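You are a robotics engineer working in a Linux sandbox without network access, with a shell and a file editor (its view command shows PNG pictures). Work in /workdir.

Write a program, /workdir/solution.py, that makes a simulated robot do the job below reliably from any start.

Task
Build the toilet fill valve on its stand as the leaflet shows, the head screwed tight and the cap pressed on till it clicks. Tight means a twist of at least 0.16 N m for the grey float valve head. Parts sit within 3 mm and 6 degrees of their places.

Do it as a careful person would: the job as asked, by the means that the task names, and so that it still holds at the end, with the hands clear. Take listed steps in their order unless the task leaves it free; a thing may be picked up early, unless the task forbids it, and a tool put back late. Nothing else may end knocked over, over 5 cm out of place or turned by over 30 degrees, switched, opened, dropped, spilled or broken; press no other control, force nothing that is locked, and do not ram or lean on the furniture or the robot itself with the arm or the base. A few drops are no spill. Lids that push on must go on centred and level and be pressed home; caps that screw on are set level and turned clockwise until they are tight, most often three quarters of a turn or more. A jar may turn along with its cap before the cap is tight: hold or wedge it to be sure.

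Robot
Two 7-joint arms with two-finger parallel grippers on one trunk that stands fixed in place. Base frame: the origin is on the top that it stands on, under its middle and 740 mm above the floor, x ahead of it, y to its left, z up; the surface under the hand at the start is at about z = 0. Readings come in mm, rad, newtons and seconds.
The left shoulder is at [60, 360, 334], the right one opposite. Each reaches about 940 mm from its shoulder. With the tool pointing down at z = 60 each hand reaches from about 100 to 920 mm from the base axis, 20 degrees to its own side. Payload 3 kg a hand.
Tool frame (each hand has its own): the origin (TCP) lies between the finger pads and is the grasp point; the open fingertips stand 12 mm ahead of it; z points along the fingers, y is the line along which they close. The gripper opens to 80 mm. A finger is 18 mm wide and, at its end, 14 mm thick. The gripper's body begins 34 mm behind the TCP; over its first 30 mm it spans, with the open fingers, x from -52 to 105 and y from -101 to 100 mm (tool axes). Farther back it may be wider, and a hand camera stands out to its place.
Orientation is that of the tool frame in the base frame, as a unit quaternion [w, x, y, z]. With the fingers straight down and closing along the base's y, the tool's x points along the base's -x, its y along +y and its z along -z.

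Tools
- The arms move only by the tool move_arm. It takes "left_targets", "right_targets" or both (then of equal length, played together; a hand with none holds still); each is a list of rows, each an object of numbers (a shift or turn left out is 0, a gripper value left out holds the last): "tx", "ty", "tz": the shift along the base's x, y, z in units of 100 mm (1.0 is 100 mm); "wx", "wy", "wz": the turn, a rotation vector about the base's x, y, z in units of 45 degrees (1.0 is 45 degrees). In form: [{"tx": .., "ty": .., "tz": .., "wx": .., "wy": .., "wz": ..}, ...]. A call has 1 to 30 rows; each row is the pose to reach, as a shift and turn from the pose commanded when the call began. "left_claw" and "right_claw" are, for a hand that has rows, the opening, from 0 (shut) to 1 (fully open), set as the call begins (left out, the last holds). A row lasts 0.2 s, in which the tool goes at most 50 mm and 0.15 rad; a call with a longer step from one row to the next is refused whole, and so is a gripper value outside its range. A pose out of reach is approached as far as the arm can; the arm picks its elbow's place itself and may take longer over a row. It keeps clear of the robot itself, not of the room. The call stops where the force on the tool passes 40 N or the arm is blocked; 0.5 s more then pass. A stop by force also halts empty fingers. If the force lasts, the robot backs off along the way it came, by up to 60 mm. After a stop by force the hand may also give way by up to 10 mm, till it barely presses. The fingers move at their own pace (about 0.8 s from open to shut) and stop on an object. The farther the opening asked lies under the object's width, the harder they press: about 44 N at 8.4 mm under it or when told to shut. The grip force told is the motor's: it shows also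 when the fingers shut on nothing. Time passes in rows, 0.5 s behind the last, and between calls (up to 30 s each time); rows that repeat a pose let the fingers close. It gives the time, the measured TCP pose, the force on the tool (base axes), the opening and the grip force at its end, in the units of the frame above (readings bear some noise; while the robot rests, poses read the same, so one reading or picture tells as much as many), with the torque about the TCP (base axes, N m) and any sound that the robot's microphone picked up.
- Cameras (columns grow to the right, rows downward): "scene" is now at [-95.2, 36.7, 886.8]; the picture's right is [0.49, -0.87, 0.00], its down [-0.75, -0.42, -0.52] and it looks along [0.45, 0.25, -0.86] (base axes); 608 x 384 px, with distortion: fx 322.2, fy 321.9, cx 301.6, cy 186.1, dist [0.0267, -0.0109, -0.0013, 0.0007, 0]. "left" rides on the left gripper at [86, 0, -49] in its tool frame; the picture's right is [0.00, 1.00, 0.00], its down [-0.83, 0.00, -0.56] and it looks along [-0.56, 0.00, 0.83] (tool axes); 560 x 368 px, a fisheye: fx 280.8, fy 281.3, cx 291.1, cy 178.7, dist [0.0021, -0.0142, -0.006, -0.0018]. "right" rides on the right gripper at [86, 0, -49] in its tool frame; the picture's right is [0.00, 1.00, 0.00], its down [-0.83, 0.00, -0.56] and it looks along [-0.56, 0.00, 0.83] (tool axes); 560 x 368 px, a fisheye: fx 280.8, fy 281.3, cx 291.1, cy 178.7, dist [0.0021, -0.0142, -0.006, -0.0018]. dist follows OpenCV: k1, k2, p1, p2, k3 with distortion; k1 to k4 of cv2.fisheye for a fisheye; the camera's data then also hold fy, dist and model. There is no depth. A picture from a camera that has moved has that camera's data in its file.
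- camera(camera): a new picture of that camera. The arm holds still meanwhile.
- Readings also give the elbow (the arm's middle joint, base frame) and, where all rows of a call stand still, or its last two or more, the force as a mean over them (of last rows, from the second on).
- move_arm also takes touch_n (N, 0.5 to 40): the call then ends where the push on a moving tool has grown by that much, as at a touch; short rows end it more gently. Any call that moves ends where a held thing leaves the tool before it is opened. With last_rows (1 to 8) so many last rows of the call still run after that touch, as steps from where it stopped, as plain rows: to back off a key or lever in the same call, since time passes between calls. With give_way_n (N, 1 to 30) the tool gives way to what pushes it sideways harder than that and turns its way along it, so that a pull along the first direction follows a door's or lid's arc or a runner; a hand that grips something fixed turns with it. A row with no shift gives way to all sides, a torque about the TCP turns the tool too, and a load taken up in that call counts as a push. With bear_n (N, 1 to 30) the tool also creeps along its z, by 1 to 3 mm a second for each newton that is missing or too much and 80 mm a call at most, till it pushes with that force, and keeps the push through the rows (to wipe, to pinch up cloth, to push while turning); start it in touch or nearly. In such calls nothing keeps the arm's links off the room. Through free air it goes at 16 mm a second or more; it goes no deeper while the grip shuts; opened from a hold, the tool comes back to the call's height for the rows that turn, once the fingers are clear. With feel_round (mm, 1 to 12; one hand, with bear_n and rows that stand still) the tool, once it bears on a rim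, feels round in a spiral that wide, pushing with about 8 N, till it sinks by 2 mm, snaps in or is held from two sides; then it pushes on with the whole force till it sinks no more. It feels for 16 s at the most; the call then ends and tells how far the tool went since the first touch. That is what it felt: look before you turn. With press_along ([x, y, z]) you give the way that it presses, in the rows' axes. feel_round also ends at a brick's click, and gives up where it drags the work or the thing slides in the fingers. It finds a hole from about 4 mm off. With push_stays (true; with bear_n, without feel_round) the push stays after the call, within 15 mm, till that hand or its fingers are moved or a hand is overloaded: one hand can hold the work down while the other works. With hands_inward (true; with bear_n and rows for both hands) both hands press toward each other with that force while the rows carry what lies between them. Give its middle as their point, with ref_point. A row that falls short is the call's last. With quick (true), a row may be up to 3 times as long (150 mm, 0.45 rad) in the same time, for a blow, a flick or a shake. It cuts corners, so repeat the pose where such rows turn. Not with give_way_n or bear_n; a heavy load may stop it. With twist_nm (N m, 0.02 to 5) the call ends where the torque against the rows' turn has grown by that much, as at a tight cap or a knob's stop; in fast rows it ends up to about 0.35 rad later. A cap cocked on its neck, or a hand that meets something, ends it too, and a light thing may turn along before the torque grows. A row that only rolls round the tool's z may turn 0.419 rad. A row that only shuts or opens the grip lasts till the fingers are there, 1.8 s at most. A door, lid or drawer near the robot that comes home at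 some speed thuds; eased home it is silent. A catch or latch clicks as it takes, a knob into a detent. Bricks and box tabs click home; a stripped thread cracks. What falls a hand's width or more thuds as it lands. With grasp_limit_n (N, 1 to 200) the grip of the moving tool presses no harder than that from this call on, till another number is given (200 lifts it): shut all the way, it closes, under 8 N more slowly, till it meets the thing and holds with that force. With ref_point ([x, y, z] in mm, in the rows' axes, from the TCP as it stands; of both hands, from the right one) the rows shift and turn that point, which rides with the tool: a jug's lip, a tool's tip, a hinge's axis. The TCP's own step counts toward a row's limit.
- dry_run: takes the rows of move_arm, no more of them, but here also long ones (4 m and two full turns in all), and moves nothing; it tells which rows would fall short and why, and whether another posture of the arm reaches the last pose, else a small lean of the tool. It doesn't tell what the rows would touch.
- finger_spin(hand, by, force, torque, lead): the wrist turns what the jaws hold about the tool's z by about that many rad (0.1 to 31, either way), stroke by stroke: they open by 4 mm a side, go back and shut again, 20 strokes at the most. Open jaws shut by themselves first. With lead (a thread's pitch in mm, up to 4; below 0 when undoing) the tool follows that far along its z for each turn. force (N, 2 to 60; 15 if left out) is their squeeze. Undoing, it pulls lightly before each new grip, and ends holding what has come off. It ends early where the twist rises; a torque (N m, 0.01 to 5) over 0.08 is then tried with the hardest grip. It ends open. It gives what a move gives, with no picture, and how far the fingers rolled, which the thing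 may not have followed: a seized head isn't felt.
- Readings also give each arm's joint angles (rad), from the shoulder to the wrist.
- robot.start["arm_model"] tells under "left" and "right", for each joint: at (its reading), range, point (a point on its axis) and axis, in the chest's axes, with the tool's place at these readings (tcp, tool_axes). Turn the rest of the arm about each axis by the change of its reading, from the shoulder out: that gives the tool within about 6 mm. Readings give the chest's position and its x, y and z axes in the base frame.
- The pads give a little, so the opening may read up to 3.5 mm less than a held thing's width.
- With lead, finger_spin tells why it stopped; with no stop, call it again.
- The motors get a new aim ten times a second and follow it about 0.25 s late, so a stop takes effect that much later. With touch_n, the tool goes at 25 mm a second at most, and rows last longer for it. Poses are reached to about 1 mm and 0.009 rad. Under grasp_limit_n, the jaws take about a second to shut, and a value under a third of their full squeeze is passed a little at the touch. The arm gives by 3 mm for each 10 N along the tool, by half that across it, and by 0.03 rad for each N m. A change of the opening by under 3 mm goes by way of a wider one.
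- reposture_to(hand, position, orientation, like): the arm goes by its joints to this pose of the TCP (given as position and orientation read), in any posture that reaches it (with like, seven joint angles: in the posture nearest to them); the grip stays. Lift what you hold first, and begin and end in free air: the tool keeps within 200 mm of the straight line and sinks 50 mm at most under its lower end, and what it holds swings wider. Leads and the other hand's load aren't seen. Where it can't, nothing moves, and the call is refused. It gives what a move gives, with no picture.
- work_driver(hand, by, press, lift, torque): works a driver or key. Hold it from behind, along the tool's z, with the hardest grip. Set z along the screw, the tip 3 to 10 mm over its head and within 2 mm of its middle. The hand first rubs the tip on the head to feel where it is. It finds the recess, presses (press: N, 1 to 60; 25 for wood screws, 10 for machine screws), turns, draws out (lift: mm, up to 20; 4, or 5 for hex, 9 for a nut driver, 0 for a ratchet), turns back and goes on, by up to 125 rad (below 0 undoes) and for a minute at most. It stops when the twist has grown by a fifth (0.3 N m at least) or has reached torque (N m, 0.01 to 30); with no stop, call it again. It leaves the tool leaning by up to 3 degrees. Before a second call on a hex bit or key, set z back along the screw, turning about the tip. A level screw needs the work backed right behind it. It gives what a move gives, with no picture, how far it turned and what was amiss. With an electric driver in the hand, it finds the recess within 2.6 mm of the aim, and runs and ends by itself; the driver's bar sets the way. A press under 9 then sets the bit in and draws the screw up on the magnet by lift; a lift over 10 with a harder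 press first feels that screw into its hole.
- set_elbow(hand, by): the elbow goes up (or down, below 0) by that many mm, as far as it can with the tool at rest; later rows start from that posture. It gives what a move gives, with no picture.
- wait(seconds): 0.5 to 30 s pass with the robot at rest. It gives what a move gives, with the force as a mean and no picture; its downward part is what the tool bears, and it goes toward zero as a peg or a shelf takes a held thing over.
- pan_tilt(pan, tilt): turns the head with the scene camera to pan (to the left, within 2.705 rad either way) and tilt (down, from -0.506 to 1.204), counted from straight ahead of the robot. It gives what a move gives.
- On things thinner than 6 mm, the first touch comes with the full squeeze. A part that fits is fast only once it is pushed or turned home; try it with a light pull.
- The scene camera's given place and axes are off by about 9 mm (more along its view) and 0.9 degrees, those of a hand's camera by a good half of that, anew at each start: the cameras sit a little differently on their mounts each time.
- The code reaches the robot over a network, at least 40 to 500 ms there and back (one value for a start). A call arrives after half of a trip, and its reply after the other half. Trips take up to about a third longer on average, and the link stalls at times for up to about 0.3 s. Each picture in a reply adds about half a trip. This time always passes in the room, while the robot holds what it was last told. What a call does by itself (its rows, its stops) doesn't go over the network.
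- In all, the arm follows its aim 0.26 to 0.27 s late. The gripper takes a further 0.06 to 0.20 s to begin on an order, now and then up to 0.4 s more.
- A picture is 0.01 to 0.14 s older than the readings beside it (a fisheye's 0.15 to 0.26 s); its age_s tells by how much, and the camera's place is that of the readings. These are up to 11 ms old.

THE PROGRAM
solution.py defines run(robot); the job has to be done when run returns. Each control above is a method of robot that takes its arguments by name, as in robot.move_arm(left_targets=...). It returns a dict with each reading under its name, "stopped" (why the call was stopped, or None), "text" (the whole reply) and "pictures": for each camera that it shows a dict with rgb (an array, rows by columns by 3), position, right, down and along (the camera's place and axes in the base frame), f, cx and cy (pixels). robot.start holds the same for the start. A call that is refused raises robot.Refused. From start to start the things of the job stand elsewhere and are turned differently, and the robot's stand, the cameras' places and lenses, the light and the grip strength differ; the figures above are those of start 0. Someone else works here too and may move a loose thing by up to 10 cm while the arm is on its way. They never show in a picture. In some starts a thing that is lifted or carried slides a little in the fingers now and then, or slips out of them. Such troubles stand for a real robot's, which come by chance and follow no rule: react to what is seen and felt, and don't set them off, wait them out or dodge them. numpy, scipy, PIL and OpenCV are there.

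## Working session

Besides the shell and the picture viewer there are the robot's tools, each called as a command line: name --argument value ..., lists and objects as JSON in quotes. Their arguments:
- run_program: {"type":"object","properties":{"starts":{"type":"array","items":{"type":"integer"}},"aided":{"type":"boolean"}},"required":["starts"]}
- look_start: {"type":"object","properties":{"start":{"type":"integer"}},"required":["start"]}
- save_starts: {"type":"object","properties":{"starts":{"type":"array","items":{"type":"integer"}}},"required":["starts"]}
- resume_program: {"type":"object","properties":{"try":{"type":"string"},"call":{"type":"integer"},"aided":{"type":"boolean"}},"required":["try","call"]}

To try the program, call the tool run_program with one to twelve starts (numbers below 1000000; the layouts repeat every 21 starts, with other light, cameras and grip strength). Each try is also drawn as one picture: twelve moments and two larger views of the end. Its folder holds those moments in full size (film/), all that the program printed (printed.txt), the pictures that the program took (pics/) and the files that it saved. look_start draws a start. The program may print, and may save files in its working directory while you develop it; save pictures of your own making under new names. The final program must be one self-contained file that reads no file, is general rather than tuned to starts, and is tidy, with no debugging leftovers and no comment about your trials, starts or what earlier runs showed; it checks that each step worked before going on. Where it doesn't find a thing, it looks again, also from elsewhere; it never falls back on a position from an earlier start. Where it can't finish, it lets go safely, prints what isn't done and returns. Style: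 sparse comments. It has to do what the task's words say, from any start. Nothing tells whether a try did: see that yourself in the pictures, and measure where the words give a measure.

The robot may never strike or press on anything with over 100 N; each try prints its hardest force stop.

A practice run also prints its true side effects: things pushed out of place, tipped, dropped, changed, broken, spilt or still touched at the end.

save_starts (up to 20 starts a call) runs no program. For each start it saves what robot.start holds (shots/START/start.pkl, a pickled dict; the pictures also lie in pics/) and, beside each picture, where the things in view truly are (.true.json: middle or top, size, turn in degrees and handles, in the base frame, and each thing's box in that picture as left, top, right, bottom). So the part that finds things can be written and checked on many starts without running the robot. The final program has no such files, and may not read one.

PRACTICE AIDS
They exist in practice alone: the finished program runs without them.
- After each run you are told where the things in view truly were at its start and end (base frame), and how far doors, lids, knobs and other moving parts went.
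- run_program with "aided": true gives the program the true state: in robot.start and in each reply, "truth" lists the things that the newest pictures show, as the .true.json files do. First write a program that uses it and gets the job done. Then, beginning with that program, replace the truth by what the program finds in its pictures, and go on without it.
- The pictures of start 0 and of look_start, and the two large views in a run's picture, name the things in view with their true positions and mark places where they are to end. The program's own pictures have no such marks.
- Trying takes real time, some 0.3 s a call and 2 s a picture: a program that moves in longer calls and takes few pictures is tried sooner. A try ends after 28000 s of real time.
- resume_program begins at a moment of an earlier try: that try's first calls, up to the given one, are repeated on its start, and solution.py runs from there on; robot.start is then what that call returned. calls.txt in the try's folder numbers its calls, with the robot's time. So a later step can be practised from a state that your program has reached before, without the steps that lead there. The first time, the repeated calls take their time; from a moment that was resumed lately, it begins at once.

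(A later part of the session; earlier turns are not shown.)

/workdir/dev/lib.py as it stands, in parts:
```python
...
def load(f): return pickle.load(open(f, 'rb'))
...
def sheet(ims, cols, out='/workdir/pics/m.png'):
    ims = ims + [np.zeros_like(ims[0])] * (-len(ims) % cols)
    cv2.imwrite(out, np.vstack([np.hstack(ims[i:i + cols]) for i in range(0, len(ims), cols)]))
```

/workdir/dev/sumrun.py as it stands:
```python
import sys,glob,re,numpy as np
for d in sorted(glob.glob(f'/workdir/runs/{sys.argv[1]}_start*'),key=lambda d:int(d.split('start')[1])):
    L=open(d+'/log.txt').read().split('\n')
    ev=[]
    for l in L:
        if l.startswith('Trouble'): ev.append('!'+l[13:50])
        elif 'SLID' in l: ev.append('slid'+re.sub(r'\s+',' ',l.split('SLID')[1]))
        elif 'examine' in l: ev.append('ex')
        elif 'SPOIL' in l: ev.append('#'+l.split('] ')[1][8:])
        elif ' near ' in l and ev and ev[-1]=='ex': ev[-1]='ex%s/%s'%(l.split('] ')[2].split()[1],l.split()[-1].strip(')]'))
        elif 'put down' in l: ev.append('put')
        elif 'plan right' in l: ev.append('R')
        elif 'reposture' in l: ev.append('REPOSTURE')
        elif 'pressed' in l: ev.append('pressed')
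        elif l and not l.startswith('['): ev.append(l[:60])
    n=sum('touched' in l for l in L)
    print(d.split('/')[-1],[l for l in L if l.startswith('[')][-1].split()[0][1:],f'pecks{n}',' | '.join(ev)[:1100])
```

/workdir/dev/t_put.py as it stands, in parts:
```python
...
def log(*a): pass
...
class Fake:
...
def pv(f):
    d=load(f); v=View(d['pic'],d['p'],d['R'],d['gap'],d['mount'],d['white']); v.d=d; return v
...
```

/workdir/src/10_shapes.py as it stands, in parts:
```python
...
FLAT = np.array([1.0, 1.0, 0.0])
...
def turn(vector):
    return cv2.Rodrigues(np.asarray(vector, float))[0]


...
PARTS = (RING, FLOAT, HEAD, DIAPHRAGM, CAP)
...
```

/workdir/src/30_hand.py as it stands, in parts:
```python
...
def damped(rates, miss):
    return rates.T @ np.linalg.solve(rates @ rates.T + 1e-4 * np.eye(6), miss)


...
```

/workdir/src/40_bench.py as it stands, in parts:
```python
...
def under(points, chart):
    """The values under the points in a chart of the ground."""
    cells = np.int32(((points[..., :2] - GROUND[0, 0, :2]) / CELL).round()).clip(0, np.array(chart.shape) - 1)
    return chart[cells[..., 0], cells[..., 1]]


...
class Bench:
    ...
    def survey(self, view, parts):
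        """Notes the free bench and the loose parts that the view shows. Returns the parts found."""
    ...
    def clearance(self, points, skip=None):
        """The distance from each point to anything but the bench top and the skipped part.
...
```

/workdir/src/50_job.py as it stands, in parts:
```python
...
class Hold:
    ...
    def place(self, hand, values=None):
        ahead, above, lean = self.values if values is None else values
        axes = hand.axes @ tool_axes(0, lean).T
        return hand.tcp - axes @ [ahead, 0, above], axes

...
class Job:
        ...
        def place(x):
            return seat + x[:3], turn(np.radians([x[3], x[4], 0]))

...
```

run_program --starts '[45,30,34,35,36,38,39,40,42,43,44,46]' --aided true

```text
start 45: the program ran to its end; ended at 425 s after 283 calls; force stops 0; side effects: none; picture: runs/033_start45/film.png
truly, at the start (base frame, mm): yellow lock ring middle [219.0, 321.0, 7.0], turned -74.0 degrees; black float middle [383.0, 217.0, 22.0], turned -101.0 degrees; red diaphragm middle [158.0, 271.0, 10.0], turned -90.0 degrees; grey float valve head middle [401.0, 330.0, 19.0], turned -106.0 degrees; teal top cap middle [360.0, 433.0, 14.0], turned -111.0 degrees; mixer lever middle [249.0, -137.0, 128.0], turned -35.0 degrees; chrome dome middle [268.0, -110.0, 100.0], turned -35.0 degrees; mixer leaflet middle [547.0, -240.0, 133.0], turned -90.0 degrees; fill valve leaflet middle [568.0, 282.0, 133.0], turned -87.0 degrees; new cartridge middle [357.0, -246.0, 33.0], turned -35.0 degrees
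truly, at the end (base frame, mm): yellow lock ring middle [288.0, 180.0, 47.0], turned -78.0 degrees; black float middle [289.0, 180.0, 76.0], turned -101.0 degrees; grey float valve head middle [288.0, 180.0, 130.0], turned -124.0 degrees; teal top cap middle [288.0, 180.0, 155.0], turned -148.0 degrees; mixer lever middle [249.0, -137.0, 128.0], turned -35.0 degrees; chrome dome middle [268.0, -110.0, 100.0], turned -35.0 degrees; mixer leaflet middle [547.0, -240.0, 133.0], turned -90.0 degrees; new cartridge middle [357.0, -246.0, 33.0], turned -35.0 degrees; scrap tray middle [318.0, -365.0, 13.0], turned -90.0 degrees
The fill valve is built.

start 30: the program ran to its end; ended at 454 s after 294 calls; force stops 0; side effects: none; picture: runs/033_start30/film.png
truly, at the start (base frame, mm): yellow lock ring middle [403.0, 206.0, 7.0], turned -71.0 degrees; black float middle [371.0, 283.0, 22.0], turned -69.0 degrees; red diaphragm middle [184.0, 255.0, 10.0], turned -123.0 degrees; grey float valve head middle [406.0, 392.0, 19.0], turned -85.0 degrees; teal top cap middle [398.0, 504.0, 14.0], turned -75.0 degrees; mixer lever middle [249.0, -137.0, 128.0], turned -35.0 degrees; chrome dome middle [268.0, -110.0, 100.0], turned -35.0 degrees; fill valve leaflet middle [561.0, 285.0, 133.0], turned -86.0 degrees; mixer leaflet middle [547.0, -240.0, 133.0], turned -90.0 degrees
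truly, at the end (base frame, mm): yellow lock ring middle [288.0, 180.0, 47.0], turned -79.0 degrees; black float middle [288.0, 180.0, 76.0], turned -78.0 degrees; grey float valve head middle [288.0, 180.0, 130.0], turned -114.0 degrees; teal top cap middle [288.0, 180.0, 155.0], turned -121.0 degrees; mixer lever middle [249.0, -137.0, 128.0], turned -35.0 degrees; chrome dome middle [268.0, -110.0, 100.0], turned -35.0 degrees; mixer leaflet middle [547.0, -240.0, 133.0], turned -90.0 degrees; new cartridge middle [357.0, -246.0, 33.0], turned -35.0 degrees; scrap tray middle [318.0, -365.0, 13.0], turned -90.0 degrees
The fill valve is built.

start 34: the program ran to its end; ended at 577 s after 299 calls; force stops 0; side effects: none; picture: runs/033_start34/film.png
truly, at the start (base frame, mm): yellow lock ring middle [371.0, 252.0, 7.0], turned -87.0 degrees; black float middle [377.0, 336.0, 22.0], turned -93.0 degrees; red diaphragm middle [308.0, 382.0, 10.0], turned -120.0 degrees; grey float valve head middle [380.0, 455.0, 19.0], turned -91.0 degrees; teal top cap middle [231.0, 359.0, 14.0], turned -76.0 degrees; fill valve leaflet middle [541.0, 336.0, 133.0], turned -92.0 degrees; mixer leaflet middle [547.0, -240.0, 133.0], turned -90.0 degrees
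truly, at the end (base frame, mm): yellow lock ring middle [288.0, 180.0, 47.0], turned 34.0 degrees; black float middle [288.0, 180.0, 76.0], turned -113.0 degrees; grey float valve head middle [288.0, 180.0, 130.0], turned -130.0 degrees; teal top cap middle [288.0, 180.0, 155.0], turned -99.0 degrees; mixer lever middle [249.0, -137.0, 128.0], turned -35.0 degrees; chrome dome middle [268.0, -110.0, 100.0], turned -35.0 degrees; mixer leaflet middle [547.0, -240.0, 133.0], turned -90.0 degrees; new cartridge middle [357.0, -246.0, 33.0], turned -35.0 degrees; scrap tray middle [318.0, -365.0, 13.0], turned -90.0 degrees
The fill valve is built.

start 35: the program ran to its end; ended at 439 s after 284 calls; force stops 0; side effects: none; picture: runs/033_start35/film.png
truly, at the start (base frame, mm): yellow lock ring middle [175.0, 280.0, 7.0], turned -109.0 degrees; black float middle [385.0, 295.0, 22.0], turned -71.0 degrees; red diaphragm middle [394.0, 362.0, 10.0], turned -85.0 degrees; grey float valve head middle [390.0, 436.0, 19.0], turned -99.0 degrees; teal top cap middle [297.0, 492.0, 14.0], turned -101.0 degrees; mixer lever middle [249.0, -137.0, 128.0], turned -35.0 degrees; chrome dome middle [268.0, -110.0, 100.0], turned -35.0 degrees; fill valve leaflet middle [547.0, 360.0, 133.0], turned -90.0 degrees; mixer leaflet middle [547.0, -240.0, 133.0], turned -90.0 degrees
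truly, at the end (base frame, mm): yellow lock ring middle [288.0, 180.0, 47.0], turned -146.0 degrees; black float middle [288.0, 180.0, 76.0], turned -114.0 degrees; grey float valve head middle [288.0, 180.0, 130.0], turned -127.0 degrees; teal top cap middle [288.0, 180.0, 155.0], turned -154.0 degrees; mixer lever middle [249.0, -137.0, 128.0], turned -35.0 degrees; chrome dome middle [268.0, -110.0, 100.0], turned -35.0 degrees; mixer leaflet middle [547.0, -240.0, 133.0], turned -90.0 degrees; new cartridge middle [357.0, -246.0, 33.0], turned -35.0 degrees; scrap tray middle [318.0, -365.0, 13.0], turned -90.0 degrees
The fill valve is built.

start 36: the program ran to its end; ended at 528 s after 293 calls; force stops 0; side effects: none; picture: runs/033_start36/film.png
truly, at the start (base frame, mm): yellow lock ring middle [253.0, 296.0, 7.0], turned -88.0 degrees; black float middle [374.0, 298.0, 22.0], turned -90.0 degrees; red diaphragm middle [312.0, 280.0, 10.0], turned -84.0 degrees; grey float valve head middle [366.0, 381.0, 19.0], turned -69.0 degrees; teal top cap middle [217.0, 379.0, 14.0], turned -120.0 degrees; mixer lever middle [249.0, -137.0, 128.0], turned -35.0 degrees; chrome dome middle [268.0, -110.0, 100.0], turned -35.0 degrees; fill valve leaflet middle [535.0, 391.0, 133.0], turned -93.0 degrees; mixer leaflet middle [547.0, -240.0, 133.0], turned -90.0 degrees
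truly, at the end (base frame, mm): yellow lock ring middle [288.0, 180.0, 47.0], turned -124.0 degrees; black float middle [288.0, 181.0, 76.0], turned -91.0 degrees; grey float valve head middle [288.0, 180.0, 130.0], turned -101.0 degrees; teal top cap middle [288.0, 180.0, 155.0], turned -132.0 degrees; mixer lever middle [249.0, -137.0, 128.0], turned -35.0 degrees; chrome dome middle [268.0, -110.0, 100.0], turned -35.0 degrees; mixer leaflet middle [547.0, -240.0, 133.0], turned -90.0 degrees; new cartridge middle [357.0, -246.0, 33.0], turned -35.0 degrees; scrap tray middle [318.0, -365.0, 13.0], turned -90.0 degrees; fill valve leaflet middle [535.0, 391.0, 133.0], turned -93.0 degrees
The fill valve is built.

start 38: the program ran to its end; ended at 899 s after 598 calls; force stops 0; side effects: none; picture: runs/033_start38/film.png
truly, at the start (base frame, mm): yellow lock ring middle [396.0, 191.0, 7.0], turned -68.0 degrees; black float middle [406.0, 314.0, 22.0], turned -105.0 degrees; red diaphragm middle [202.0, 311.0, 10.0], turned -55.0 degrees; grey float valve head middle [398.0, 431.0, 19.0], turned -92.0 degrees; teal top cap middle [261.0, 498.0, 14.0], turned -94.0 degrees; fill valve leaflet middle [564.0, 311.0, 133.0], turned -91.0 degrees; mixer leaflet middle [547.0, -240.0, 133.0], turned -90.0 degrees; mixer lever middle [249.0, -137.0, 128.0], turned -35.0 degrees; chrome dome middle [268.0, -110.0, 100.0], turned -35.0 degrees
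truly, at the end (base frame, mm): yellow lock ring middle [288.0, 180.0, 47.0], turned -56.0 degrees; black float middle [288.0, 180.0, 76.0], turned -121.0 degrees; grey float valve head middle [288.0, 180.0, 130.0], turned -79.0 degrees; teal top cap middle [288.0, 180.0, 155.0], turned -153.0 degrees; mixer lever middle [249.0, -137.0, 128.0], turned -35.0 degrees; chrome dome middle [268.0, -110.0, 100.0], turned -35.0 degrees; mixer leaflet middle [547.0, -240.0, 133.0], turned -90.0 degrees; new cartridge middle [357.0, -246.0, 33.0], turned -35.0 degrees; scrap tray middle [318.0, -365.0, 13.0], turned -90.0 degrees
ead is no longer where it was seen. The fill valve is built.

start 39: the program ran to its end; ended at 940 s after 615 calls; force stops 1, the hardest at 40 N; side effects: none; picture: runs/033_start39/film.png
truly, at the start (base frame, mm): yellow lock ring middle [195.0, 240.0, 7.0], turned -62.0 degrees; black float middle [370.0, 286.0, 22.0], turned -99.0 degrees; red diaphragm middle [269.0, 416.0, 10.0], turned -73.0 degrees; grey float valve head middle [371.0, 384.0, 19.0], turned -96.0 degrees; teal top cap middle [218.0, 516.0, 14.0], turned -81.0 degrees; fill valve leaflet middle [539.0, 378.0, 133.0], turned -88.0 degrees; mixer lever middle [249.0, -137.0, 128.0], turned -35.0 degrees; chrome dome middle [268.0, -110.0, 100.0], turned -35.0 degrees; mixer leaflet middle [547.0, -240.0, 133.0], turned -90.0 degrees
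truly, at the end (base frame, mm): yellow lock ring middle [288.0, 180.0, 47.0], turned -83.0 degrees; black float middle [288.0, 180.0, 76.0], turned -109.0 degrees; grey float valve head middle [288.0, 180.0, 130.0], turned 168.0 degrees; teal top cap middle [288.0, 180.0, 155.0], turned -149.0 degrees; mixer lever middle [249.0, -137.0, 128.0], turned -35.0 degrees; chrome dome middle [268.0, -110.0, 100.0], turned -35.0 degrees; mixer leaflet middle [547.0, -240.0, 133.0], turned -90.0 degrees; new cartridge middle [357.0, -246.0, 33.0], turned -35.0 degrees; scrap tray middle [318.0, -365.0, 13.0], turned -90.0 degrees; fill valve leaflet middle [548.0, 389.0, 133.0], turned -86.0 degrees
ead is no longer where it was seen. The fill valve is built.

start 40: the program ran to its end; ended at 1192 s after 690 calls; force stops 0; side effects: none; picture: runs/033_start40/film.png
truly, at the start (base frame, mm): yellow lock ring middle [285.0, 312.0, 7.0], turned -116.0 degrees; black float middle [376.0, 296.0, 22.0], turned -103.0 degrees; red diaphragm middle [222.0, 333.0, 10.0], turned -107.0 degrees; grey float valve head middle [380.0, 385.0, 19.0], turned -104.0 degrees; teal top cap middle [341.0, 501.0, 14.0], turned -84.0 degrees; mixer lever middle [249.0, -137.0, 128.0], turned -35.0 degrees; chrome dome middle [268.0, -110.0, 100.0], turned -35.0 degrees; fill valve leaflet middle [541.0, 343.0, 133.0], turned -95.0 degrees; mixer leaflet middle [547.0, -240.0, 133.0], turned -90.0 degrees; new cartridge middle [357.0, -246.0, 33.0], turned -35.0 degrees
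truly, at the end (base frame, mm): yellow lock ring middle [288.0, 180.0, 47.0], turned -83.0 degrees; black float middle [289.0, 180.0, 76.0], turned -114.0 degrees; grey float valve head middle [288.0, 180.0, 130.0], turned -5.0 degrees; teal top cap middle [288.0, 180.0, 155.0], turned -135.0 degrees; mixer lever middle [249.0, -137.0, 128.0], turned -35.0 degrees; chrome dome middle [268.0, -110.0, 100.0], turned -35.0 degrees; mixer leaflet middle [547.0, -240.0, 133.0], turned -90.0 degrees; new cartridge middle [357.0, -246.0, 33.0], turned -35.0 degrees; scrap tray middle [318.0, -365.0, 13.0], turned -90.0 degrees
ve head slipped out of the fingers. The fill valve is built.

start 42: the program ran to its end; ended at 642 s after 402 calls; force stops 0; side effects: none; picture: runs/033_start42/film.png
truly, at the start (base frame, mm): yellow lock ring middle [370.0, 202.0, 7.0], turned -88.0 degrees; black float middle [386.0, 328.0, 22.0], turned -78.0 degrees; red diaphragm middle [232.0, 364.0, 10.0], turned -82.0 degrees; grey float valve head middle [405.0, 415.0, 19.0], turned -89.0 degrees; teal top cap middle [396.0, 496.0, 14.0], turned -81.0 degrees; fill valve leaflet middle [558.0, 307.0, 133.0], turned -89.0 degrees; mixer leaflet middle [547.0, -240.0, 133.0], turned -90.0 degrees; mixer lever middle [249.0, -137.0, 128.0], turned -35.0 degrees; chrome dome middle [268.0, -110.0, 100.0], turned -35.0 degrees
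truly, at the end (base frame, mm): yellow lock ring middle [288.0, 180.0, 47.0], turned -90.0 degrees; black float middle [288.0, 180.0, 76.0], turned -66.0 degrees; grey float valve head middle [288.0, 180.0, 130.0], turned -121.0 degrees; teal top cap middle [288.0, 180.0, 155.0], turned -127.0 degrees; mixer lever middle [249.0, -137.0, 128.0], turned -35.0 degrees; chrome dome middle [268.0, -110.0, 100.0], turned -35.0 degrees; mixer leaflet middle [547.0, -240.0, 133.0], turned -90.0 degrees; new cartridge middle [357.0, -246.0, 33.0], turned -35.0 degrees; scrap tray middle [318.0, -365.0, 13.0], turned -90.0 degrees
oat is no longer where it was seen. The fill valve is built.

start 43: the program ran to its end; ended at 512 s after 310 calls; force stops 0; side effects: none; picture: runs/033_start43/film.png
truly, at the start (base frame, mm): yellow lock ring middle [278.0, 323.0, 7.0], turned -95.0 degrees; black float middle [406.0, 278.0, 22.0], turned -103.0 degrees; red diaphragm middle [204.0, 274.0, 10.0], turned -65.0 degrees; grey float valve head middle [383.0, 367.0, 19.0], turned -71.0 degrees; teal top cap middle [296.0, 497.0, 14.0], turned -51.0 degrees; fill valve leaflet middle [565.0, 338.0, 133.0], turned -94.0 degrees; mixer lever middle [249.0, -137.0, 128.0], turned -35.0 degrees; chrome dome middle [268.0, -110.0, 100.0], turned -35.0 degrees; mixer leaflet middle [547.0, -240.0, 133.0], turned -90.0 degrees
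truly, at the end (base frame, mm): yellow lock ring middle [288.0, 180.0, 47.0], turned -111.0 degrees; black float middle [288.0, 180.0, 76.0], turned -113.0 degrees; grey float valve head middle [288.0, 180.0, 130.0], turned -95.0 degrees; teal top cap middle [288.0, 180.0, 155.0], turned -105.0 degrees; mixer lever middle [249.0, -137.0, 128.0], turned -35.0 degrees; chrome dome middle [268.0, -110.0, 100.0], turned -35.0 degrees; mixer leaflet middle [547.0, -240.0, 133.0], turned -90.0 degrees; new cartridge middle [357.0, -246.0, 33.0], turned -35.0 degrees; scrap tray middle [318.0, -365.0, 13.0], turned -90.0 degrees
The fill valve is built.

start 44: the program ran to its end; ended at 494 s after 327 calls; force stops 0; side effects: none; picture: runs/033_start44/film.png
truly, at the start (base frame, mm): yellow lock ring middle [198.0, 171.0, 7.0], turned -50.0 degrees; black float middle [389.0, 333.0, 22.0], turned -84.0 degrees; red diaphragm middle [169.0, 263.0, 10.0], turned -81.0 degrees; grey float valve head middle [399.0, 427.0, 19.0], turned -95.0 degrees; teal top cap middle [336.0, 463.0, 14.0], turned -86.0 degrees; mixer leaflet middle [547.0, -240.0, 133.0], turned -90.0 degrees; fill valve leaflet middle [546.0, 299.0, 133.0], turned -91.0 degrees; mixer lever middle [249.0, -137.0, 128.0], turned -35.0 degrees; chrome dome middle [268.0, -110.0, 100.0], turned -35.0 degrees; new cartridge middle [357.0, -246.0, 33.0], turned -35.0 degrees
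truly, at the end (base frame, mm): yellow lock ring middle [288.0, 180.0, 47.0], turned 30.0 degrees; black float middle [288.0, 180.0, 76.0], turned -102.0 degrees; grey float valve head middle [288.0, 180.0, 130.0], turned -129.0 degrees; teal top cap middle [288.0, 180.0, 155.0], turned -132.0 degrees; mixer lever middle [249.0, -137.0, 128.0], turned -35.0 degrees; chrome dome middle [268.0, -110.0, 100.0], turned -35.0 degrees; mixer leaflet middle [547.0, -240.0, 133.0], turned -90.0 degrees; new cartridge middle [357.0, -246.0, 33.0], turned -35.0 degrees; scrap tray middle [318.0, -365.0, 13.0], turned -90.0 degrees
The fill valve is built.

start 46: the program ran to its end; ended at 480 s after 293 calls; force stops 0; side effects: none; picture: runs/033_start46/film.png
truly, at the start (base frame, mm): yellow lock ring middle [200.0, 282.0, 7.0], turned -81.0 degrees; black float middle [371.0, 252.0, 22.0], turned -82.0 degrees; red diaphragm middle [403.0, 354.0, 10.0], turned -52.0 degrees; grey float valve head middle [396.0, 441.0, 19.0], turned -105.0 degrees; teal top cap middle [276.0, 512.0, 14.0], turned -118.0 degrees; fill valve leaflet middle [559.0, 334.0, 133.0], turned -85.0 degrees; mixer leaflet middle [547.0, -240.0, 133.0], turned -90.0 degrees; chrome dome middle [268.0, -110.0, 100.0], turned -35.0 degrees; mixer lever middle [249.0, -137.0, 128.0], turned -35.0 degrees
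truly, at the end (base frame, mm): yellow lock ring middle [288.0, 180.0, 47.0], turned -119.0 degrees; black float middle [287.0, 180.0, 76.0], turned -85.0 degrees; grey float valve head middle [288.0, 180.0, 130.0], turned -142.0 degrees; teal top cap middle [288.0, 180.0, 155.0], turned -177.0 degrees; mixer lever middle [249.0, -137.0, 128.0], turned -35.0 degrees; chrome dome middle [268.0, -110.0, 100.0], turned -35.0 degrees; mixer leaflet middle [547.0, -240.0, 133.0], turned -90.0 degrees; new cartridge middle [357.0, -246.0, 33.0], turned -35.0 degrees; scrap tray middle [318.0, -365.0, 13.0], turned -90.0 degrees
The fill valve is built.
```

```bash
cd /workdir; python3 dev/sumrun.py 033 | cut -c1-900; grep -n -B14 -A8 "arm stopped" runs/033_start39/log.txt | cut -c1-190 | head -70
```

```text
033_start30 447s pecks5 The fill valve is built.
033_start34 567s pecks5 slid [-0.22 5.55 -0.22] | The fill valve is built.
033_start35 432s pecks5 The fill valve is built.
033_start36 520s pecks5 slid [ 0.05 2.39 -0.29] | The fill valve is built.
033_start38 892s pecks5 !lock ring slipped out of the fingers. | ex0/0 | !valve head slipped out of the fingers | ex180/180 | !valve head is no longer where it was  | ex180/180 | put | ex180/180 | !left arm stopped on its way (stopped  | ex180/180 | !valve head is no longer where it was  | ex180/180 | put | ex90/90 | put | ex0/0 | The fill valve is built.
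033_start39 933s pecks5 !lock ring is no longer where it was s | ex0/0 | !valve head slipped out of the fingers | ex180/180 | !valve head slipped out of the fingers | ex90/90 | !valve head slipped out of the fingers | ex90/67 | !valve head is no longer where it was  | ex90/67 | !left arm stopped on its way (stopped  | ex67/67 | !valve head is no longer where it was  | ex67/67 | put | ex67/68 | put | ex0/0 | slid [-0. 0. -5.38] | The fill valve is built.
033_start40 1184s pecks5 !valve head is no longer where it was  | ex0/0 | !valve head slipped out of the fingers | ex180/180 | put | ex180/[ | put | ex90/90 | put | ex90/90 | put | ex90/90 | put | ex90/90 | !valve head slipped out of the fingers | ex67/67 | put | ex67/67 | put | ex0/0 | slid [-0.21 3.39 -0.07] | The fill valve is built.
033_start42 635s pecks5 !lock ring slipped out of the fingers. | ex0/0 | !float slipped out of the fingers. | ex90/0 | !float is no longer where it was seen. | ex0/0 | The fill valve is built.
033_start43 505s pecks5 R | R | put | The fill valve is built.
033_start44 487s pecks5 R | R | put | The fill valve is built.
033_start45 418s pecks5 The fill valve is built.
033_start46 472s pecks5 The fill valve is built.
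78-[375s p40] plan left [458.28 182.29  35.    50.92  12.  ] 80
79-[380s p41] examine 2 (0, 0.1) (67, 0.14) (90, 0.15) (180, 0.12)
80-[380s p41] near [461.94 181.75] 294.09 90 0.15 0.17 [([228.0, 588.0, 21.0], 67)]
81-Trouble: the valve head is no longer where it was seen.
82-[380s p41] recover [450.7 175.4 185.5] [ 380.  -249.5  379.7]
83-[400s p42] survey ('ragm', [270.0, 416.0], 0, 0.86) (' cap', [221.0, 516.0], 0, 0.82) ('head', [459.0, 183.0], 90, 0.19)
84-[410s p42] over left [455.52 184.16  85.    -9.    12.  ] 0 72.83
85-[410s p42] plan left [459.17 182.53  85.    -9.    12.  ] 80
86-[415s p43] over left [455.52 184.16  85.    21.    12.  ] 0 83.35
87-[415s p43] plan left [459.17 182.53  85.    21.    12.  ] 80
88-[419s p44] examine 2 (0, 0.13) (67, 0.18) (90, 0.19) (180, 0.13)
89-[419s p44] near [463.89 182.37] 272.31 90 0.19 0.26 [([228.0, 588.0, 21.0], 67)]
90-[425s p44] over left [455.59 180.93  21.4   71.09   0.  ] 0 45.2
91-[425s p44] plan left [459.23 179.28  21.4   71.09   0.  ] 69.04
92:Trouble: the left arm stopped on its way (stopped in row 6 (left hand): the force on the tool passed its limit at 40 N (the readings are from after the stop); the commanded pose is now th
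93-[427s p44] recover [458.8 178.4  72.3] [ 380.5 -250.2  379.6]
94-[444s p45] survey ('ragm', [270.0, 416.0], 0, 0.85) (' cap', [221.0, 515.0], 0, 0.82) ('head', [470.0, 192.0], 90, 0.21)
95-[454s p45] over left [466.47 193.72  85.   -67.28  12.  ] 0 49.01
96-[454s p45] plan left [470.17 192.21  85.   -67.28  12.  ] 80
97-[462s p46] over left [466.47 193.72  35.    52.72  12.  ] 0 48.99
98-[462s p46] plan left [470.17 192.21  35.    52.72  12.  ] 80
99-[466s p47] examine 2 (0, 0.1) (67, 0.14) (90, 0.13) (180, 0.11)
100-[466s p47] near [474.38 197.23] 3.75 67 0.14 0.07 [([228.0, 588.0, 21.0], 67)]
```

```bash
cd /workdir && sed -n '48,78p;100,112p' runs/033_start39/log.txt | cut -c1-190; echo; grep -n "survey\|near\|Trouble\|put down\|examine" runs/033_start38/log.txt | sed -n '8,45p' | cut -c1-190
```

```text
[235s p28] over left [359.96 474.06  35.    65.8   12.  ] 12.63 96.45
[235s p28] plan left [363.7  475.48  35.    65.8   12.  ] 80
[239s p29] examine 2 (0, 0.21) (67, 0.21) (90, 0.2) (180, 0.36)
[239s p29] near [363.09 475.95] 0 180 0.36 0.75 [([363.0, 477.0, 19.0], 180)]
[248s p29] over left [359.35 474.52  16.77 125.91 -47.  ] 0 30.77
[248s p29] plan left [363.09 475.95  16.77 125.91 -47.  ] 58.8
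[250s p30] near [363.09 476.96] 0 180 0.4 0.72 [([363.0, 477.0, 19.0], 180)]
[257s p30] grip 43.0 [-0.4  0.9  0.4] [-0.19  0.24  0.73] 180
[265s p30] SOUND heard: thud
Trouble: the valve head slipped out of the fingers.
[265s p30] recover [337.4 507.1 185.4] [ 380.2 -249.5  379.8]
[287s p32] inspect valve head [ 0.84  0.43  0.8   1.32 -0.11] 0.09 0.01 [([303.0, 594.0, 22.0], 90)]
[293s p33] survey ('ragm', [270.0, 416.0], 0, 0.79) (' cap', [219.0, 516.0], 0, 0.76) ('head', [303.0, 595.0], 90, 0.52)
[302s p33] over left [300.08 591.9   35.    59.01  12.  ] 15.52 51.4
[302s p33] plan left [302.96 594.68  35.    59.01  12.  ] 80
[309s p34] over left [300.08 591.9   35.    89.01  12.  ] 0 61.49
[309s p34] plan left [302.96 594.68  35.    89.01  12.  ] 80
[314s p35] examine 2 (0, 0.22) (67, 0.24) (90, 0.32) (180, 0.22)
[314s p35] near [302.79 595.23] 296.7 90 0.32 0.45 [([303.0, 594.0, 22.0], 90)]
[319s p35] over left [301.36 589.57  21.4  116.7   33.  ] 0 31.37
[319s p35] plan left [304.25 592.32  21.4  116.7   33.  ] 58.8
[320s p36] near [302.64 595.34] 297.73 90 0.36 0.22 [([303.0, 594.0, 22.0], 90)]
[327s p36] grip 43.3 [-1.   0.1  0.2] [-0.1  -0.14 -0.4 ] -90
Trouble: the valve head slipped out of the fingers.
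[331s p36] recover [315.5 566.8 185. ] [ 379.1 -250.   379.6]
[353s p38] inspect valve head [ 1.7   0.25  0.83  1.49 -2.35] 0.08 0.01 [([228.0, 588.0, 21.0], 67)]
[359s p39] survey ('ragm', [270.0, 416.0], 0, 0.88) (' cap', [220.0, 516.0], 0, 0.85) ('head', [458.0, 182.0], 90, 0.2)
[369s p39] over left [454.63 183.93  85.    -9.08  12.  ] 0 74.21
[369s p39] plan left [458.28 182.29  85.    -9.08  12.  ] 80
[375s p40] over left [454.63 183.93  35.    50.92  12.  ] 0 48.57
[375s p40] plan left [458.28 182.29  35.    50.92  12.  ] 80
[466s p47] near [474.38 197.23] 3.75 67 0.14 0.07 [([228.0, 588.0, 21.0], 67)]
Trouble: the valve head is no longer where it was seen.
[466s p47] recover [463.9 183.2 185.2] [ 380.2 -250.4  379.7]
[483s p48] survey ('ragm', [269.0, 416.0], 0, 0.86) (' cap', [218.0, 516.0], 0, 0.76) ('head', [228.0, 588.0], 67, 0.38)
[493s p48] over left [226.1  584.73  85.   -51.46  12.  ] 4.2 78.36
[493s p48] plan left [228.48 587.94  85.   -51.46  12.  ] 80
[504s p49] over left [226.1  584.73  35.    98.54   0.  ] 19.53 67.1
[504s p49] plan left [228.48 587.94  35.    98.54   0.  ] 80
[507s p50] examine 2 (0, 0.2) (67, 0.47) (90, 0.24) (180, 0.23)
[507s p50] near [229.02 587.43] 214.65 67 0.47 0.72 [([228.0, 588.0, 21.0], 67)]
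[512s p50] over left [226.63 584.22  36.8  124.65  -8.  ] 5.31 65.83
[512s p50] plan left [229.02 587.43  36.8  124.65  -8.  ] 53.5
[514s p51] near [228.38 589.07] 214.69 67 0.43 0.56 [([228.0, 588.0, 21.0], 67)]

29:[141s p19] survey ('loat', [406.0, 314.0], 0, 0.45) ('ragm', [203.0, 311.0], 0, 0.8) (' cap', [261.0, 498.0], 0, 0.76) ('head', [398.0, 431.0], 0, 0.35)
32:[148s p20] near [405.4  313.64] 0 0 0.57 0.69 [([406.0, 314.0, 22.0], 0)]
40:[190s p25] survey ('ragm', [202.0, 310.0], 0, 0.8) (' cap', [261.0, 498.0], 0, 0.76) ('head', [398.0, 432.0], 0, 0.37)
43:[196s p26] near [397.55 431.08] 0 0 0.49 0.73 [([398.0, 431.0, 19.0], 0)]
46:Trouble: the valve head slipped out of the fingers.
49:[234s p30] survey ('ragm', [203.0, 311.0], 0, 0.83) (' cap', [261.0, 498.0], 0, 0.76) ('head', [380.0, 350.0], 180, 0.33)
54:[255s p32] examine 2 (0, 0.17) (67, 0.15) (90, 0.18) (180, 0.33)
55:[255s p32] near [380.75 350.  ] 0 180 0.33 0.83 [([381.0, 350.0, 19.0], 180)]
58:[266s p33] near [380.65 349.96] 0 180 0.28 0.51 [([381.0, 350.0, 19.0], 180)]
59:Trouble: the valve head is no longer where it was seen.
61:[283s p34] survey ('ragm', [203.0, 311.0], 0, 0.78) (' cap', [261.0, 498.0], 0, 0.74) ('head', [380.0, 351.0], 180, 0.31)
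66:[304s p36] examine 2 (0, 0.17) (67, 0.18) (90, 0.16) (180, 0.32)
67:[304s p36] near [380.61 350.1 ] 0 180 0.32 0.82 [([381.0, 350.0, 19.0], 180)]
70:[314s p37] near [381.24 350.19] 0 180 0.29 0.81 [([381.0, 350.0, 19.0], 180)]
74:[334s p37] put down [-0.24  0.94  0.  ] True
75:[341s p38] survey ('ragm', [203.0, 311.0], 0, 0.8) (' cap', [261.0, 498.0], 0, 0.73) ('head', [360.0, 414.0], 180, 0.55)
80:[365s p40] examine 2 (0, 0.21) (67, 0.18) (90, 0.18) (180, 0.33)
81:[365s p40] near [359.5  413.56] 0 180 0.33 0.86 [([360.0, 414.0, 19.0], 180)]
84:Trouble: the left arm stopped on its way (stopped in row 7 (left hand): the arm was blocked (forearm on something outside); the commanded pose is now the measured one).
86:[396s p41] survey ('ragm', [202.0, 310.0], 0, 0.79) (' cap', [261.0, 498.0], 0, 0.81) ('head', [359.0, 413.0], 180, 0.39)
91:[422s p43] examine 2 (0, 0.16) (67, 0.17) (90, 0.19) (180, 0.34)
92:[422s p43] near [359.56 413.91] 0 180 0.34 0.84 [([360.0, 414.0, 19.0], 180)]
95:[432s p44] near [359.4  415.03] 0 180 0.21 0.43 [([360.0, 414.0, 19.0], 180)]
96:Trouble: the valve head is no longer where it was seen.
98:[450s p45] survey ('ragm', [202.0, 310.0], 0, 0.81) (' cap', [261.0, 498.0], 0, 0.82) ('head', [359.0, 414.0], 180, 0.38)
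103:[475s p47] examine 2 (0, 0.18) (67, 0.16) (90, 0.16) (180, 0.32)
104:[475s p47] near [359.19 413.81] 0 180 0.32 0.79 [([360.0, 414.0, 19.0], 180)]
107:[486s p48] near [359.9  413.94] 0 180 0.31 0.5 [([360.0, 414.0, 19.0], 180)]
111:[512s p48] put down [-1.2  -0.36  0.4 ] True
112:[521s p49] survey ('ragm', [202.0, 310.0], 0, 0.77) (' cap', [261.0, 498.0], 0, 0.81) ('head', [354.0, 414.0], 90, 0.52)
117:[546s p51] examine 2 (0, 0.23) (67, 0.21) (90, 0.4) (180, 0.18)
118:[546s p51] near [354.75 413.8 ] 280.86 90 0.4 0.82 [([355.0, 414.0, 22.0], 90)]
121:[554s p52] near [353.67 414.44] 284.65 90 0.41 0.38 [([355.0, 414.0, 22.0], 90)]
125:[581s p52] put down [-0.15  0.72 -0.63] False
126:[589s p53] survey ('ragm', [202.0, 310.0], 0, 0.8) (' cap', [261.0, 498.0], 0, 0.79) ('head', [358.0, 411.0], 0, 0.39)
131:[614s p55] examine 2 (0, 0.44) (67, 0.22) (90, 0.23) (180, 0.19)
132:[614s p55] near [359.29 411.25] 0 0 0.44 0.78 [([359.0, 412.0, 19.0], 0)]
135:[622s p56] near [358.78 413.09] 0 0 0.53 0.83 [([359.0, 412.0, 19.0], 0)]
```

```bash
cd /workdir && python3 - <<'EOF'
import pickle,cv2,numpy as np
ims=[pickle.load(open(f'runs/033_start39/p{k}.pkl','rb'))['pic']['rgb'][...,::-1] for k in (39,42,43,44)]
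cv2.imwrite('pics/m.png',np.vstack([np.hstack(ims[:2]),np.hstack(ims[2:])]))
EOF
```

```text
(no output)
```

View /workdir/pics/m.png

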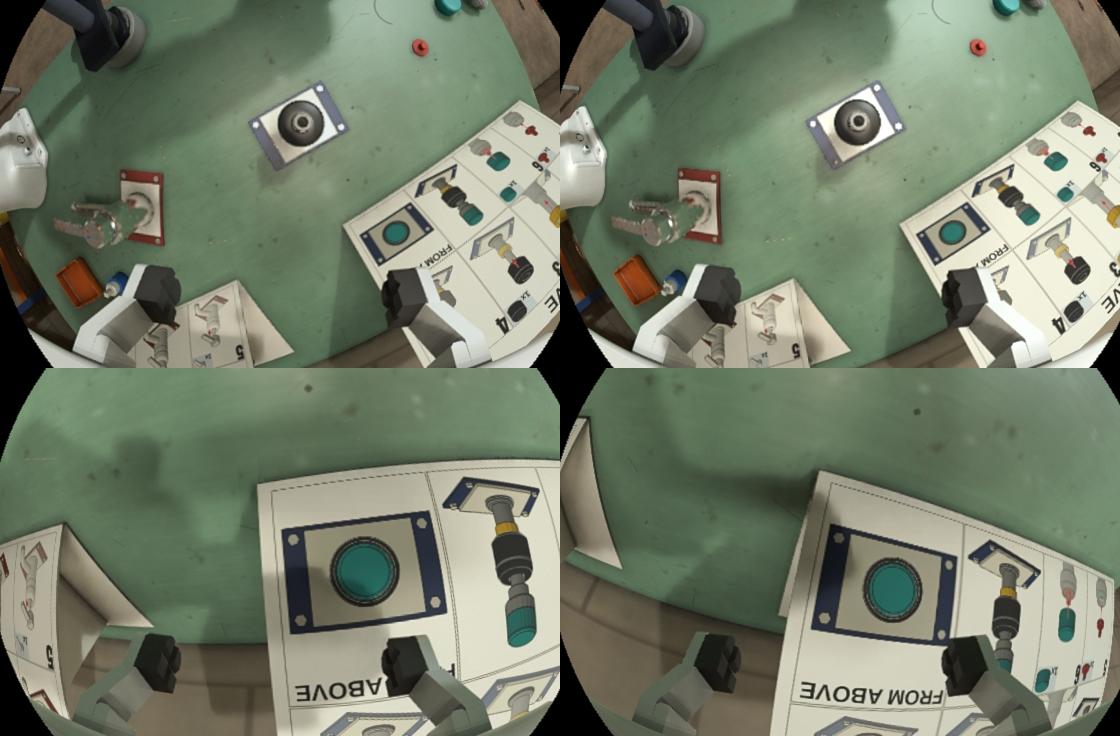

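```bash
cd /workdir && sed -n '81,85p' runs/033_start38/log.txt | cut -c1-220; cd dev; cat > t_38.py <<'EOF'
from t_put import *
import re
def rebuild(run,upto):
    job=Job(Fake()); B=job.bench; n=0
    for l in open(f'../runs/{run}/log.txt'):
        m=re.match(r'\[\d+s p(\d+)\] (\w+)',l)
        if not m: continue
        k=int(m.group(1))
        if k>upto: break
        if m.group(2)=='calibrate' and 'left' in l: B.stand=np.array(l.split('[')[3].split(']')[0].split(),float)
        if m.group(2)=='survey':
            names=re.findall(r"\('(....)'",l)
            while n<4 and PARTS[n].name[-4:] not in names and not (n==2 and 'loat' not in names and any('head' in x for x in open(f'../runs/{run}/log.txt') if 'survey' in x and int(re.match(r'\[\d+s p(\d+)',x).group(1))>k)): n+=1
            B.mounted=list(PARTS[:n])
            for p in PARTS[:n]: B.loose.pop(p,None)
            B.survey(pv(f'../runs/{run}/p{k}.pkl'),PARTS[n:])
    return job
def trace(run):
    tr=[]
    with open(f'../runs/{run}/trace.pkl','rb') as f:
        while True:
            try: tr.append(pickle.load(f))
            except EOFError: return tr
def chart(B):
    return np.dstack([np.clip(B.inside*2+128,0,255)*(B.inside>0),(B.beside==0)*255,B.seen_free*160]).astype(np.uint8)[::-1,::-1]
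if __name__=='__main__':
    run='033_start38'; job=rebuild(run,40); B=job.bench; h=job.left
    t=[t for t in trace(run) if t['stopped'] and 'forearm' in t['stopped']][0]
    print(t['tcp'],t['q0'],t['tcp1'],t['q1'],len(t['rows']))
    P,A=h.arm.place(t['q1']); print(P)
    inward=np.array([-A[5],A[4]]); mid=np.vstack([P[7]-h.arm.BEHIND*A[9],P[5]+h.arm.BESIDE@inward])
    for m,r in zip(mid,h.arm.RADII): print(m,B.clearance(m[None])[0]-r,under(m,B.inside))
    a=chart(B); b=chart(rebuild('033_start39',6).bench); c=chart(rebuild('033_start39',45).bench)
    cv2.imwrite('/workdir/pics/m.png',np.hstack([a,b,c]))
EOF
python3 t_38.py
```

```text
[365s p40] near [359.5  413.56] 0 180 0.33 0.86 [([360.0, 414.0, 19.0], 180)]
[374s p40] over left [355.56 412.86  16.97  85.12  33.  ] 0 31.0
[374s p40] plan left [359.5  413.56  16.97  85.12  33.  ] 58.8
Trouble: the left arm stopped on its way (stopped in row 7 (left hand): the arm was blocked (forearm on something outside); the commanded pose is now the measured one).
[377s p40] recover [356.5 386.7  60.4] [ 379.5 -250.6  380.1]
[357.5 386.  185.3] [-0.3 -0.5  0.5  3.  -0.5  0.7  2.1] [356.5 386.7  60.4] [-1.3 -0.8  2.1  2.9  1.   0.3  1.2] 7
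[[ 59.9 359.9 334. ]
 [ 59.9 359.9 334. ]
 [  4.5 131.2 544.9]
 [ 68.3  88.2 515. ]
 [262.1 255.3 217.1]
 [262.1 255.3 217.1]
 [351.6 331.8 144.1]
 [356.4 386.1  60.3]]
[349.9 312.8 173.5] 95.56638338593169 -122.5
[347.3 283.  219.6] 92.29239642875933 -122.5
[344.6 253.2 265.7] 108.18204161649606 -125.0
[262.1 255.3 217.1] 55.61998180479017 -171.36047
[284.3 190.3 176.2] -14.73997565080812 -185.0
[258.3 153.7 230.2] 61.33557069461105 -163.93799
[233.6 113.  281.6] 126.20479964834678 -146.81396
[199.9 114.8 348.6] 184.79579366372505 -114.35272
[170.5 104.4 407.9] 184.86389965619796 -86.89148
```

View /workdir/pics/m.png

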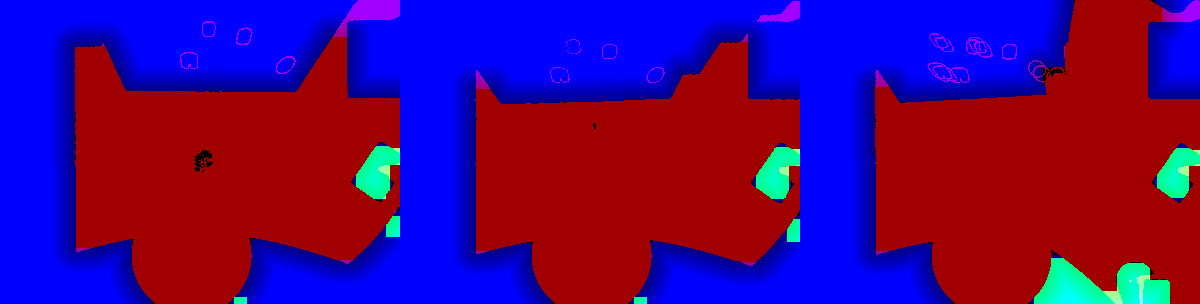

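```bash
cd /workdir/dev && cat > t_ik5.py <<'EOF'
from t_38 import *
job=Job(Fake()); arm=job.left.arm; print(arm.limits)
def solveR(joints,p,R):
    for _ in range(3):
        points, axes = arm.place(joints)
        miss = np.append((p - points[7]) / 1000, cv2.Rodrigues(R @ axes[7:])[0])
        rates = np.c_[np.cross(axes[:7], points[7] - points[:7]) / 1000, axes[:7]].T
        wanted = joints + damped(rates, miss); allowed = wanted.clip(*arm.limits); free = wanted == allowed
        forced = np.where(free, 0, allowed - joints)
        joints = (joints + forced + damped(rates * free, miss - rates @ forced)).clip(*arm.limits)
    return joints
def balls(q):
    P,A=arm.place(q); return np.vstack([P[7]-arm.BEHIND*A[9],P[5]+arm.BESIDE@np.array([-A[5],A[4]])])
rec=[]
for d in sorted(glob.glob('../runs/03[013]_start*')):
    run=d.split('/')[-1]
    for t in trace(run):
        if t['side']!='left' or t['opt'] or len(t['rows'])<3: continue
        last=t['rows'][-1]; 
        if np.linalg.norm([last.get(k,0) for k in('tx','ty','tz')])<0.3: continue
        q=t['q0']; Q=[q]
        for r in t['rows']:
            q=solveR(q,t['tcp']+100*np.array([r.get(k,0) for k in('tx','ty','tz')]),turn(np.pi/4*np.array([r.get(k,0) for k in('wx','wy','wz')]))@t['R']); Q.append(q)
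        q=solveR(q,t['tcp1'],t['R1']); Q=np.array(Q)
        err=np.linalg.norm(balls(q)-balls(t['q1']),axis=1)[4]
        rec.append((err,run,t['t'],Q.min(0),Q.max(0),t['q0'],q,t['q1'],t['tcp1']))
pickle.dump(rec,open('/tmp/ik5.pkl','wb'))
E=np.array([r[0] for r in rec]); q4=np.array([r[4][3] for r in rec])
for lo,hi in((0,2.6),(2.6,2.8),(2.8,2.9),(2.9,2.95),(2.95,3.0),(3.0,3.03),(3.03,3.2)):
    m=(q4>=lo)&(q4<hi); print(lo,hi,m.sum(),np.percentile(E[m],[50,90,99,100]) if m.any() else '')
np.set_printoptions(precision=2)
for r in sorted(rec,key=lambda r:-r[0])[:22]: print('%3d'%r[0],r[1],int(r[2]),'q4max %.2f'%r[4][3],r[5],r[7],r[8].round())
EOF
python3 t_ik5.py
```

```text
[[-2.9 -1.7 -2.9  0.1 -2.9 -0.6 -3.6]
 [ 2.9  1.7  2.9  3.   2.9  3.1  2.1]]
0 2.6 279 [0.6 1.2 2.6 5.2]
2.6 2.8 234 [ 0.8  1.8  5.9 14.1]
2.8 2.9 375 [ 0.8  2.4 16.7 29. ]
2.9 2.95 334 [ 0.8  2.3 11.7 30.4]
2.95 3.0 507 [  0.7   3.1 156.  160.5]
3.0 3.03 370 [  0.7   3.1 119.6 152.9]
3.03 3.2 331 [  2.8  16.5 151.1 169.4]
169 030_start0 327 q4max 3.03 [ 0.34 -0.46 -0.29  2.5  -0.08  1.51  0.13] [-0.5  -0.46  0.25  3.01  1.27  0.57 -2.  ] [382. 432. 185.]
161 031_start25 393 q4max 3.04 [-0.27 -0.81 -0.35  3.   -0.41  1.2  -0.31] [-1.7  -0.87  1.67  3.03  1.21  0.9  -1.36] [225. 504.  78.]
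160 030_start13 995 q4max 2.99 [ 0.15 -0.7  -0.54  2.95 -0.71  0.93  1.95] [-1.67 -0.73  1.81  2.89  1.34  0.53  0.6 ] [338. 484.  78.]
158 030_start10 1906 q4max 2.99 [ 0.2  -0.72 -0.56  2.95 -0.72  0.95  1.96] [-1.65 -0.7   1.8   2.9   1.32  0.5   0.62] [340. 477.  80.]
158 030_start0 1476 q4max 2.99 [ 0.2  -0.71 -0.56  2.95 -0.72  0.94  1.94] [-1.63 -0.69  1.8   2.9   1.32  0.49  0.62] [342. 472.  80.]
157 030_start0 1400 q4max 2.99 [ 0.19 -0.71 -0.57  2.95 -0.73  0.95  1.95] [-1.66 -0.67  1.81  2.9   1.3   0.47  0.63] [340. 478.  79.]
157 030_start0 1322 q4max 2.99 [ 0.2  -0.72 -0.58  2.95 -0.73  0.95  1.96] [-1.66 -0.68  1.82  2.9   1.31  0.47  0.63] [341. 478.  79.]
156 033_start39 302 q4max 3.04 [-1.24 -0.57  0.72  3.03  0.68  0.45 -0.14] [-2.2  -0.55  1.88  2.84  1.68  0.37 -0.87] [298. 588.  78.]
156 030_start10 1973 q4max 2.99 [ 0.19 -0.72 -0.58  2.95 -0.73  0.95  1.96] [-1.69 -0.61  1.82  2.91  1.26  0.41  0.65] [339. 480.  78.]
154 030_start13 1009 q4max 3.00 [-1.09 -0.77  0.74  2.92  0.62  0.94 -0.45] [-1.83 -0.76  1.8   2.85  1.49  0.74 -0.95] [336. 490.  63.]
154 030_start10 365 q4max 2.97 [ 0.09 -0.9  -1.18  2.96 -0.87  0.84 -0.85] [-0.46 -0.03 -0.17  2.96  0.93  0.24 -2.15] [289. 560.  81.]
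152 030_start10 2187 q4max 3.01 [-0.8  -0.79  0.76  2.93  0.64  0.94 -0.46] [-1.52 -0.79  1.79  2.86  1.5   0.76 -0.96] [360. 407.  64.]
151 030_start0 1659 q4max 3.01 [-0.88 -0.82  0.81  2.92  0.69  0.97 -0.51] [-1.6  -0.69  1.81  2.85  1.45  0.66 -0.95] [360. 416.  63.]
151 030_start16 1254 q4max 2.99 [ 0.26 -0.75 -0.63  2.95 -0.78  0.98  1.99] [-1.67 -0.56  1.81  2.93  1.2   0.37  0.7 ] [338. 472.  79.]
151 031_start31 437 q4max 3.04 [-0.41 -0.77 -0.45  3.01 -0.13  0.93 -1.86] [-1.98 -0.78  1.59  2.94  1.44  1.   -2.92] [273. 526.  80.]
150 030_start2 904 q4max 3.04 [-0.85 -0.71 -0.05  2.97 -0.09  1.16 -0.14] [-2.03 -1.08  1.68  2.97  1.31  1.2  -1.02] [190. 539.  79.]
150 031_start29 269 q4max 3.04 [-0.39 -0.46  0.35  3.02  0.22  0.36  0.15] [-1.6  -0.58  1.88  2.82  1.68  0.41 -0.86] [396. 409.  78.]
149 033_start40 185 q4max 3.01 [-0.53 -0.42  0.36  3.    0.19  0.35  0.18] [-1.81 -0.53  1.93  2.79  1.62  0.36 -0.84] [399. 451.  77.]
148 030_start0 1246 q4max 3.00 [ 0.27 -0.77 -0.66  2.95 -0.79  1.01  2.  ] [-1.72 -0.5   1.83  2.94  1.15  0.31  0.73] [337. 478.  78.]
147 030_start2 1151 q4max 2.99 [ 0.56 -0.75 -0.64  2.95 -0.79  0.98  1.99] [-1.43 -0.48  1.83  2.93  1.12  0.3   0.74] [363. 389.  79.]
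147 031_start29 211 q4max 2.97 [-1.09 -0.61  0.92  2.9   0.71  0.77  0.02] [-1.8  -0.74  1.85  2.79  1.44  0.71 -0.42] [369. 462.  61.]
144 030_start10 1066 q4max 3.04 [ 0.28 -0.71 -0.47  3.02 -0.14  0.86 -1.85] [-1.29 -0.64  1.55  2.95  1.38  0.87 -2.9 ] [329. 356.  81.]
```

```bash
cd /workdir/dev && cat > t_ik6.py <<'EOF'
from t_38 import *
job=Job(Fake()); arm=job.left.arm
rec=pickle.load(open('/tmp/ik5.pkl','rb'))
np.set_printoptions(precision=2)
rows=[]
for err,run,t,lo,hi,q0,q,q1,tcp in rec:
    if hi[3]<2.9: continue
    P,A=arm.place(q); base=arm.shoulder*FLAT
    w=P[5]; j7=P[6]
    rows.append([err,hi[3],q[3],q0[3],q[5],lo[5],np.linalg.norm((w-base)[:2]),w[2],np.linalg.norm((j7-base)[:2]),q[4],q[1],q[2],q[6],tcp[2]-arm.place(q0)[0][7][2]])
R=np.array(rows); names='err q4max q4end q4start q6 q6min wristR wristZ j7R q5 q2 q3 q7 dz'.split()
print(len(R),(R[:,0]>50).sum())
W=300; ims=[]
for a,b in(('q4max','q4end'),('wristR','wristZ'),('q4end','q6'),('q4end','q5'),('q4end','dz'),('q4end','q7'),('q4end','q2'),('q4end','q3')):
    x,y=R[:,names.index(a)],R[:,names.index(b)]; im=np.full((W,W,3),255,np.uint8)
    for i in np.argsort(R[:,0]):
        c=(0,0,255) if R[i,0]>50 else (0,160,255) if R[i,0]>20 else (160,120,0)
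        cv2.circle(im,(int(10+280*(x[i]-x.min())/np.ptp(x)),int(290-260*(y[i]-y.min())/np.ptp(y))),2,c,-1)
    cv2.putText(im,f'{a} {x.min():.2f}..{x.max():.2f} / {b} {y.min():.2f}..{y.max():.2f}',(2,12),0,0.36,(0,0,0),1); ims.append(im)
sheet(ims,4)
EOF
python3 t_ik6.py
```

```text
1542 48
```

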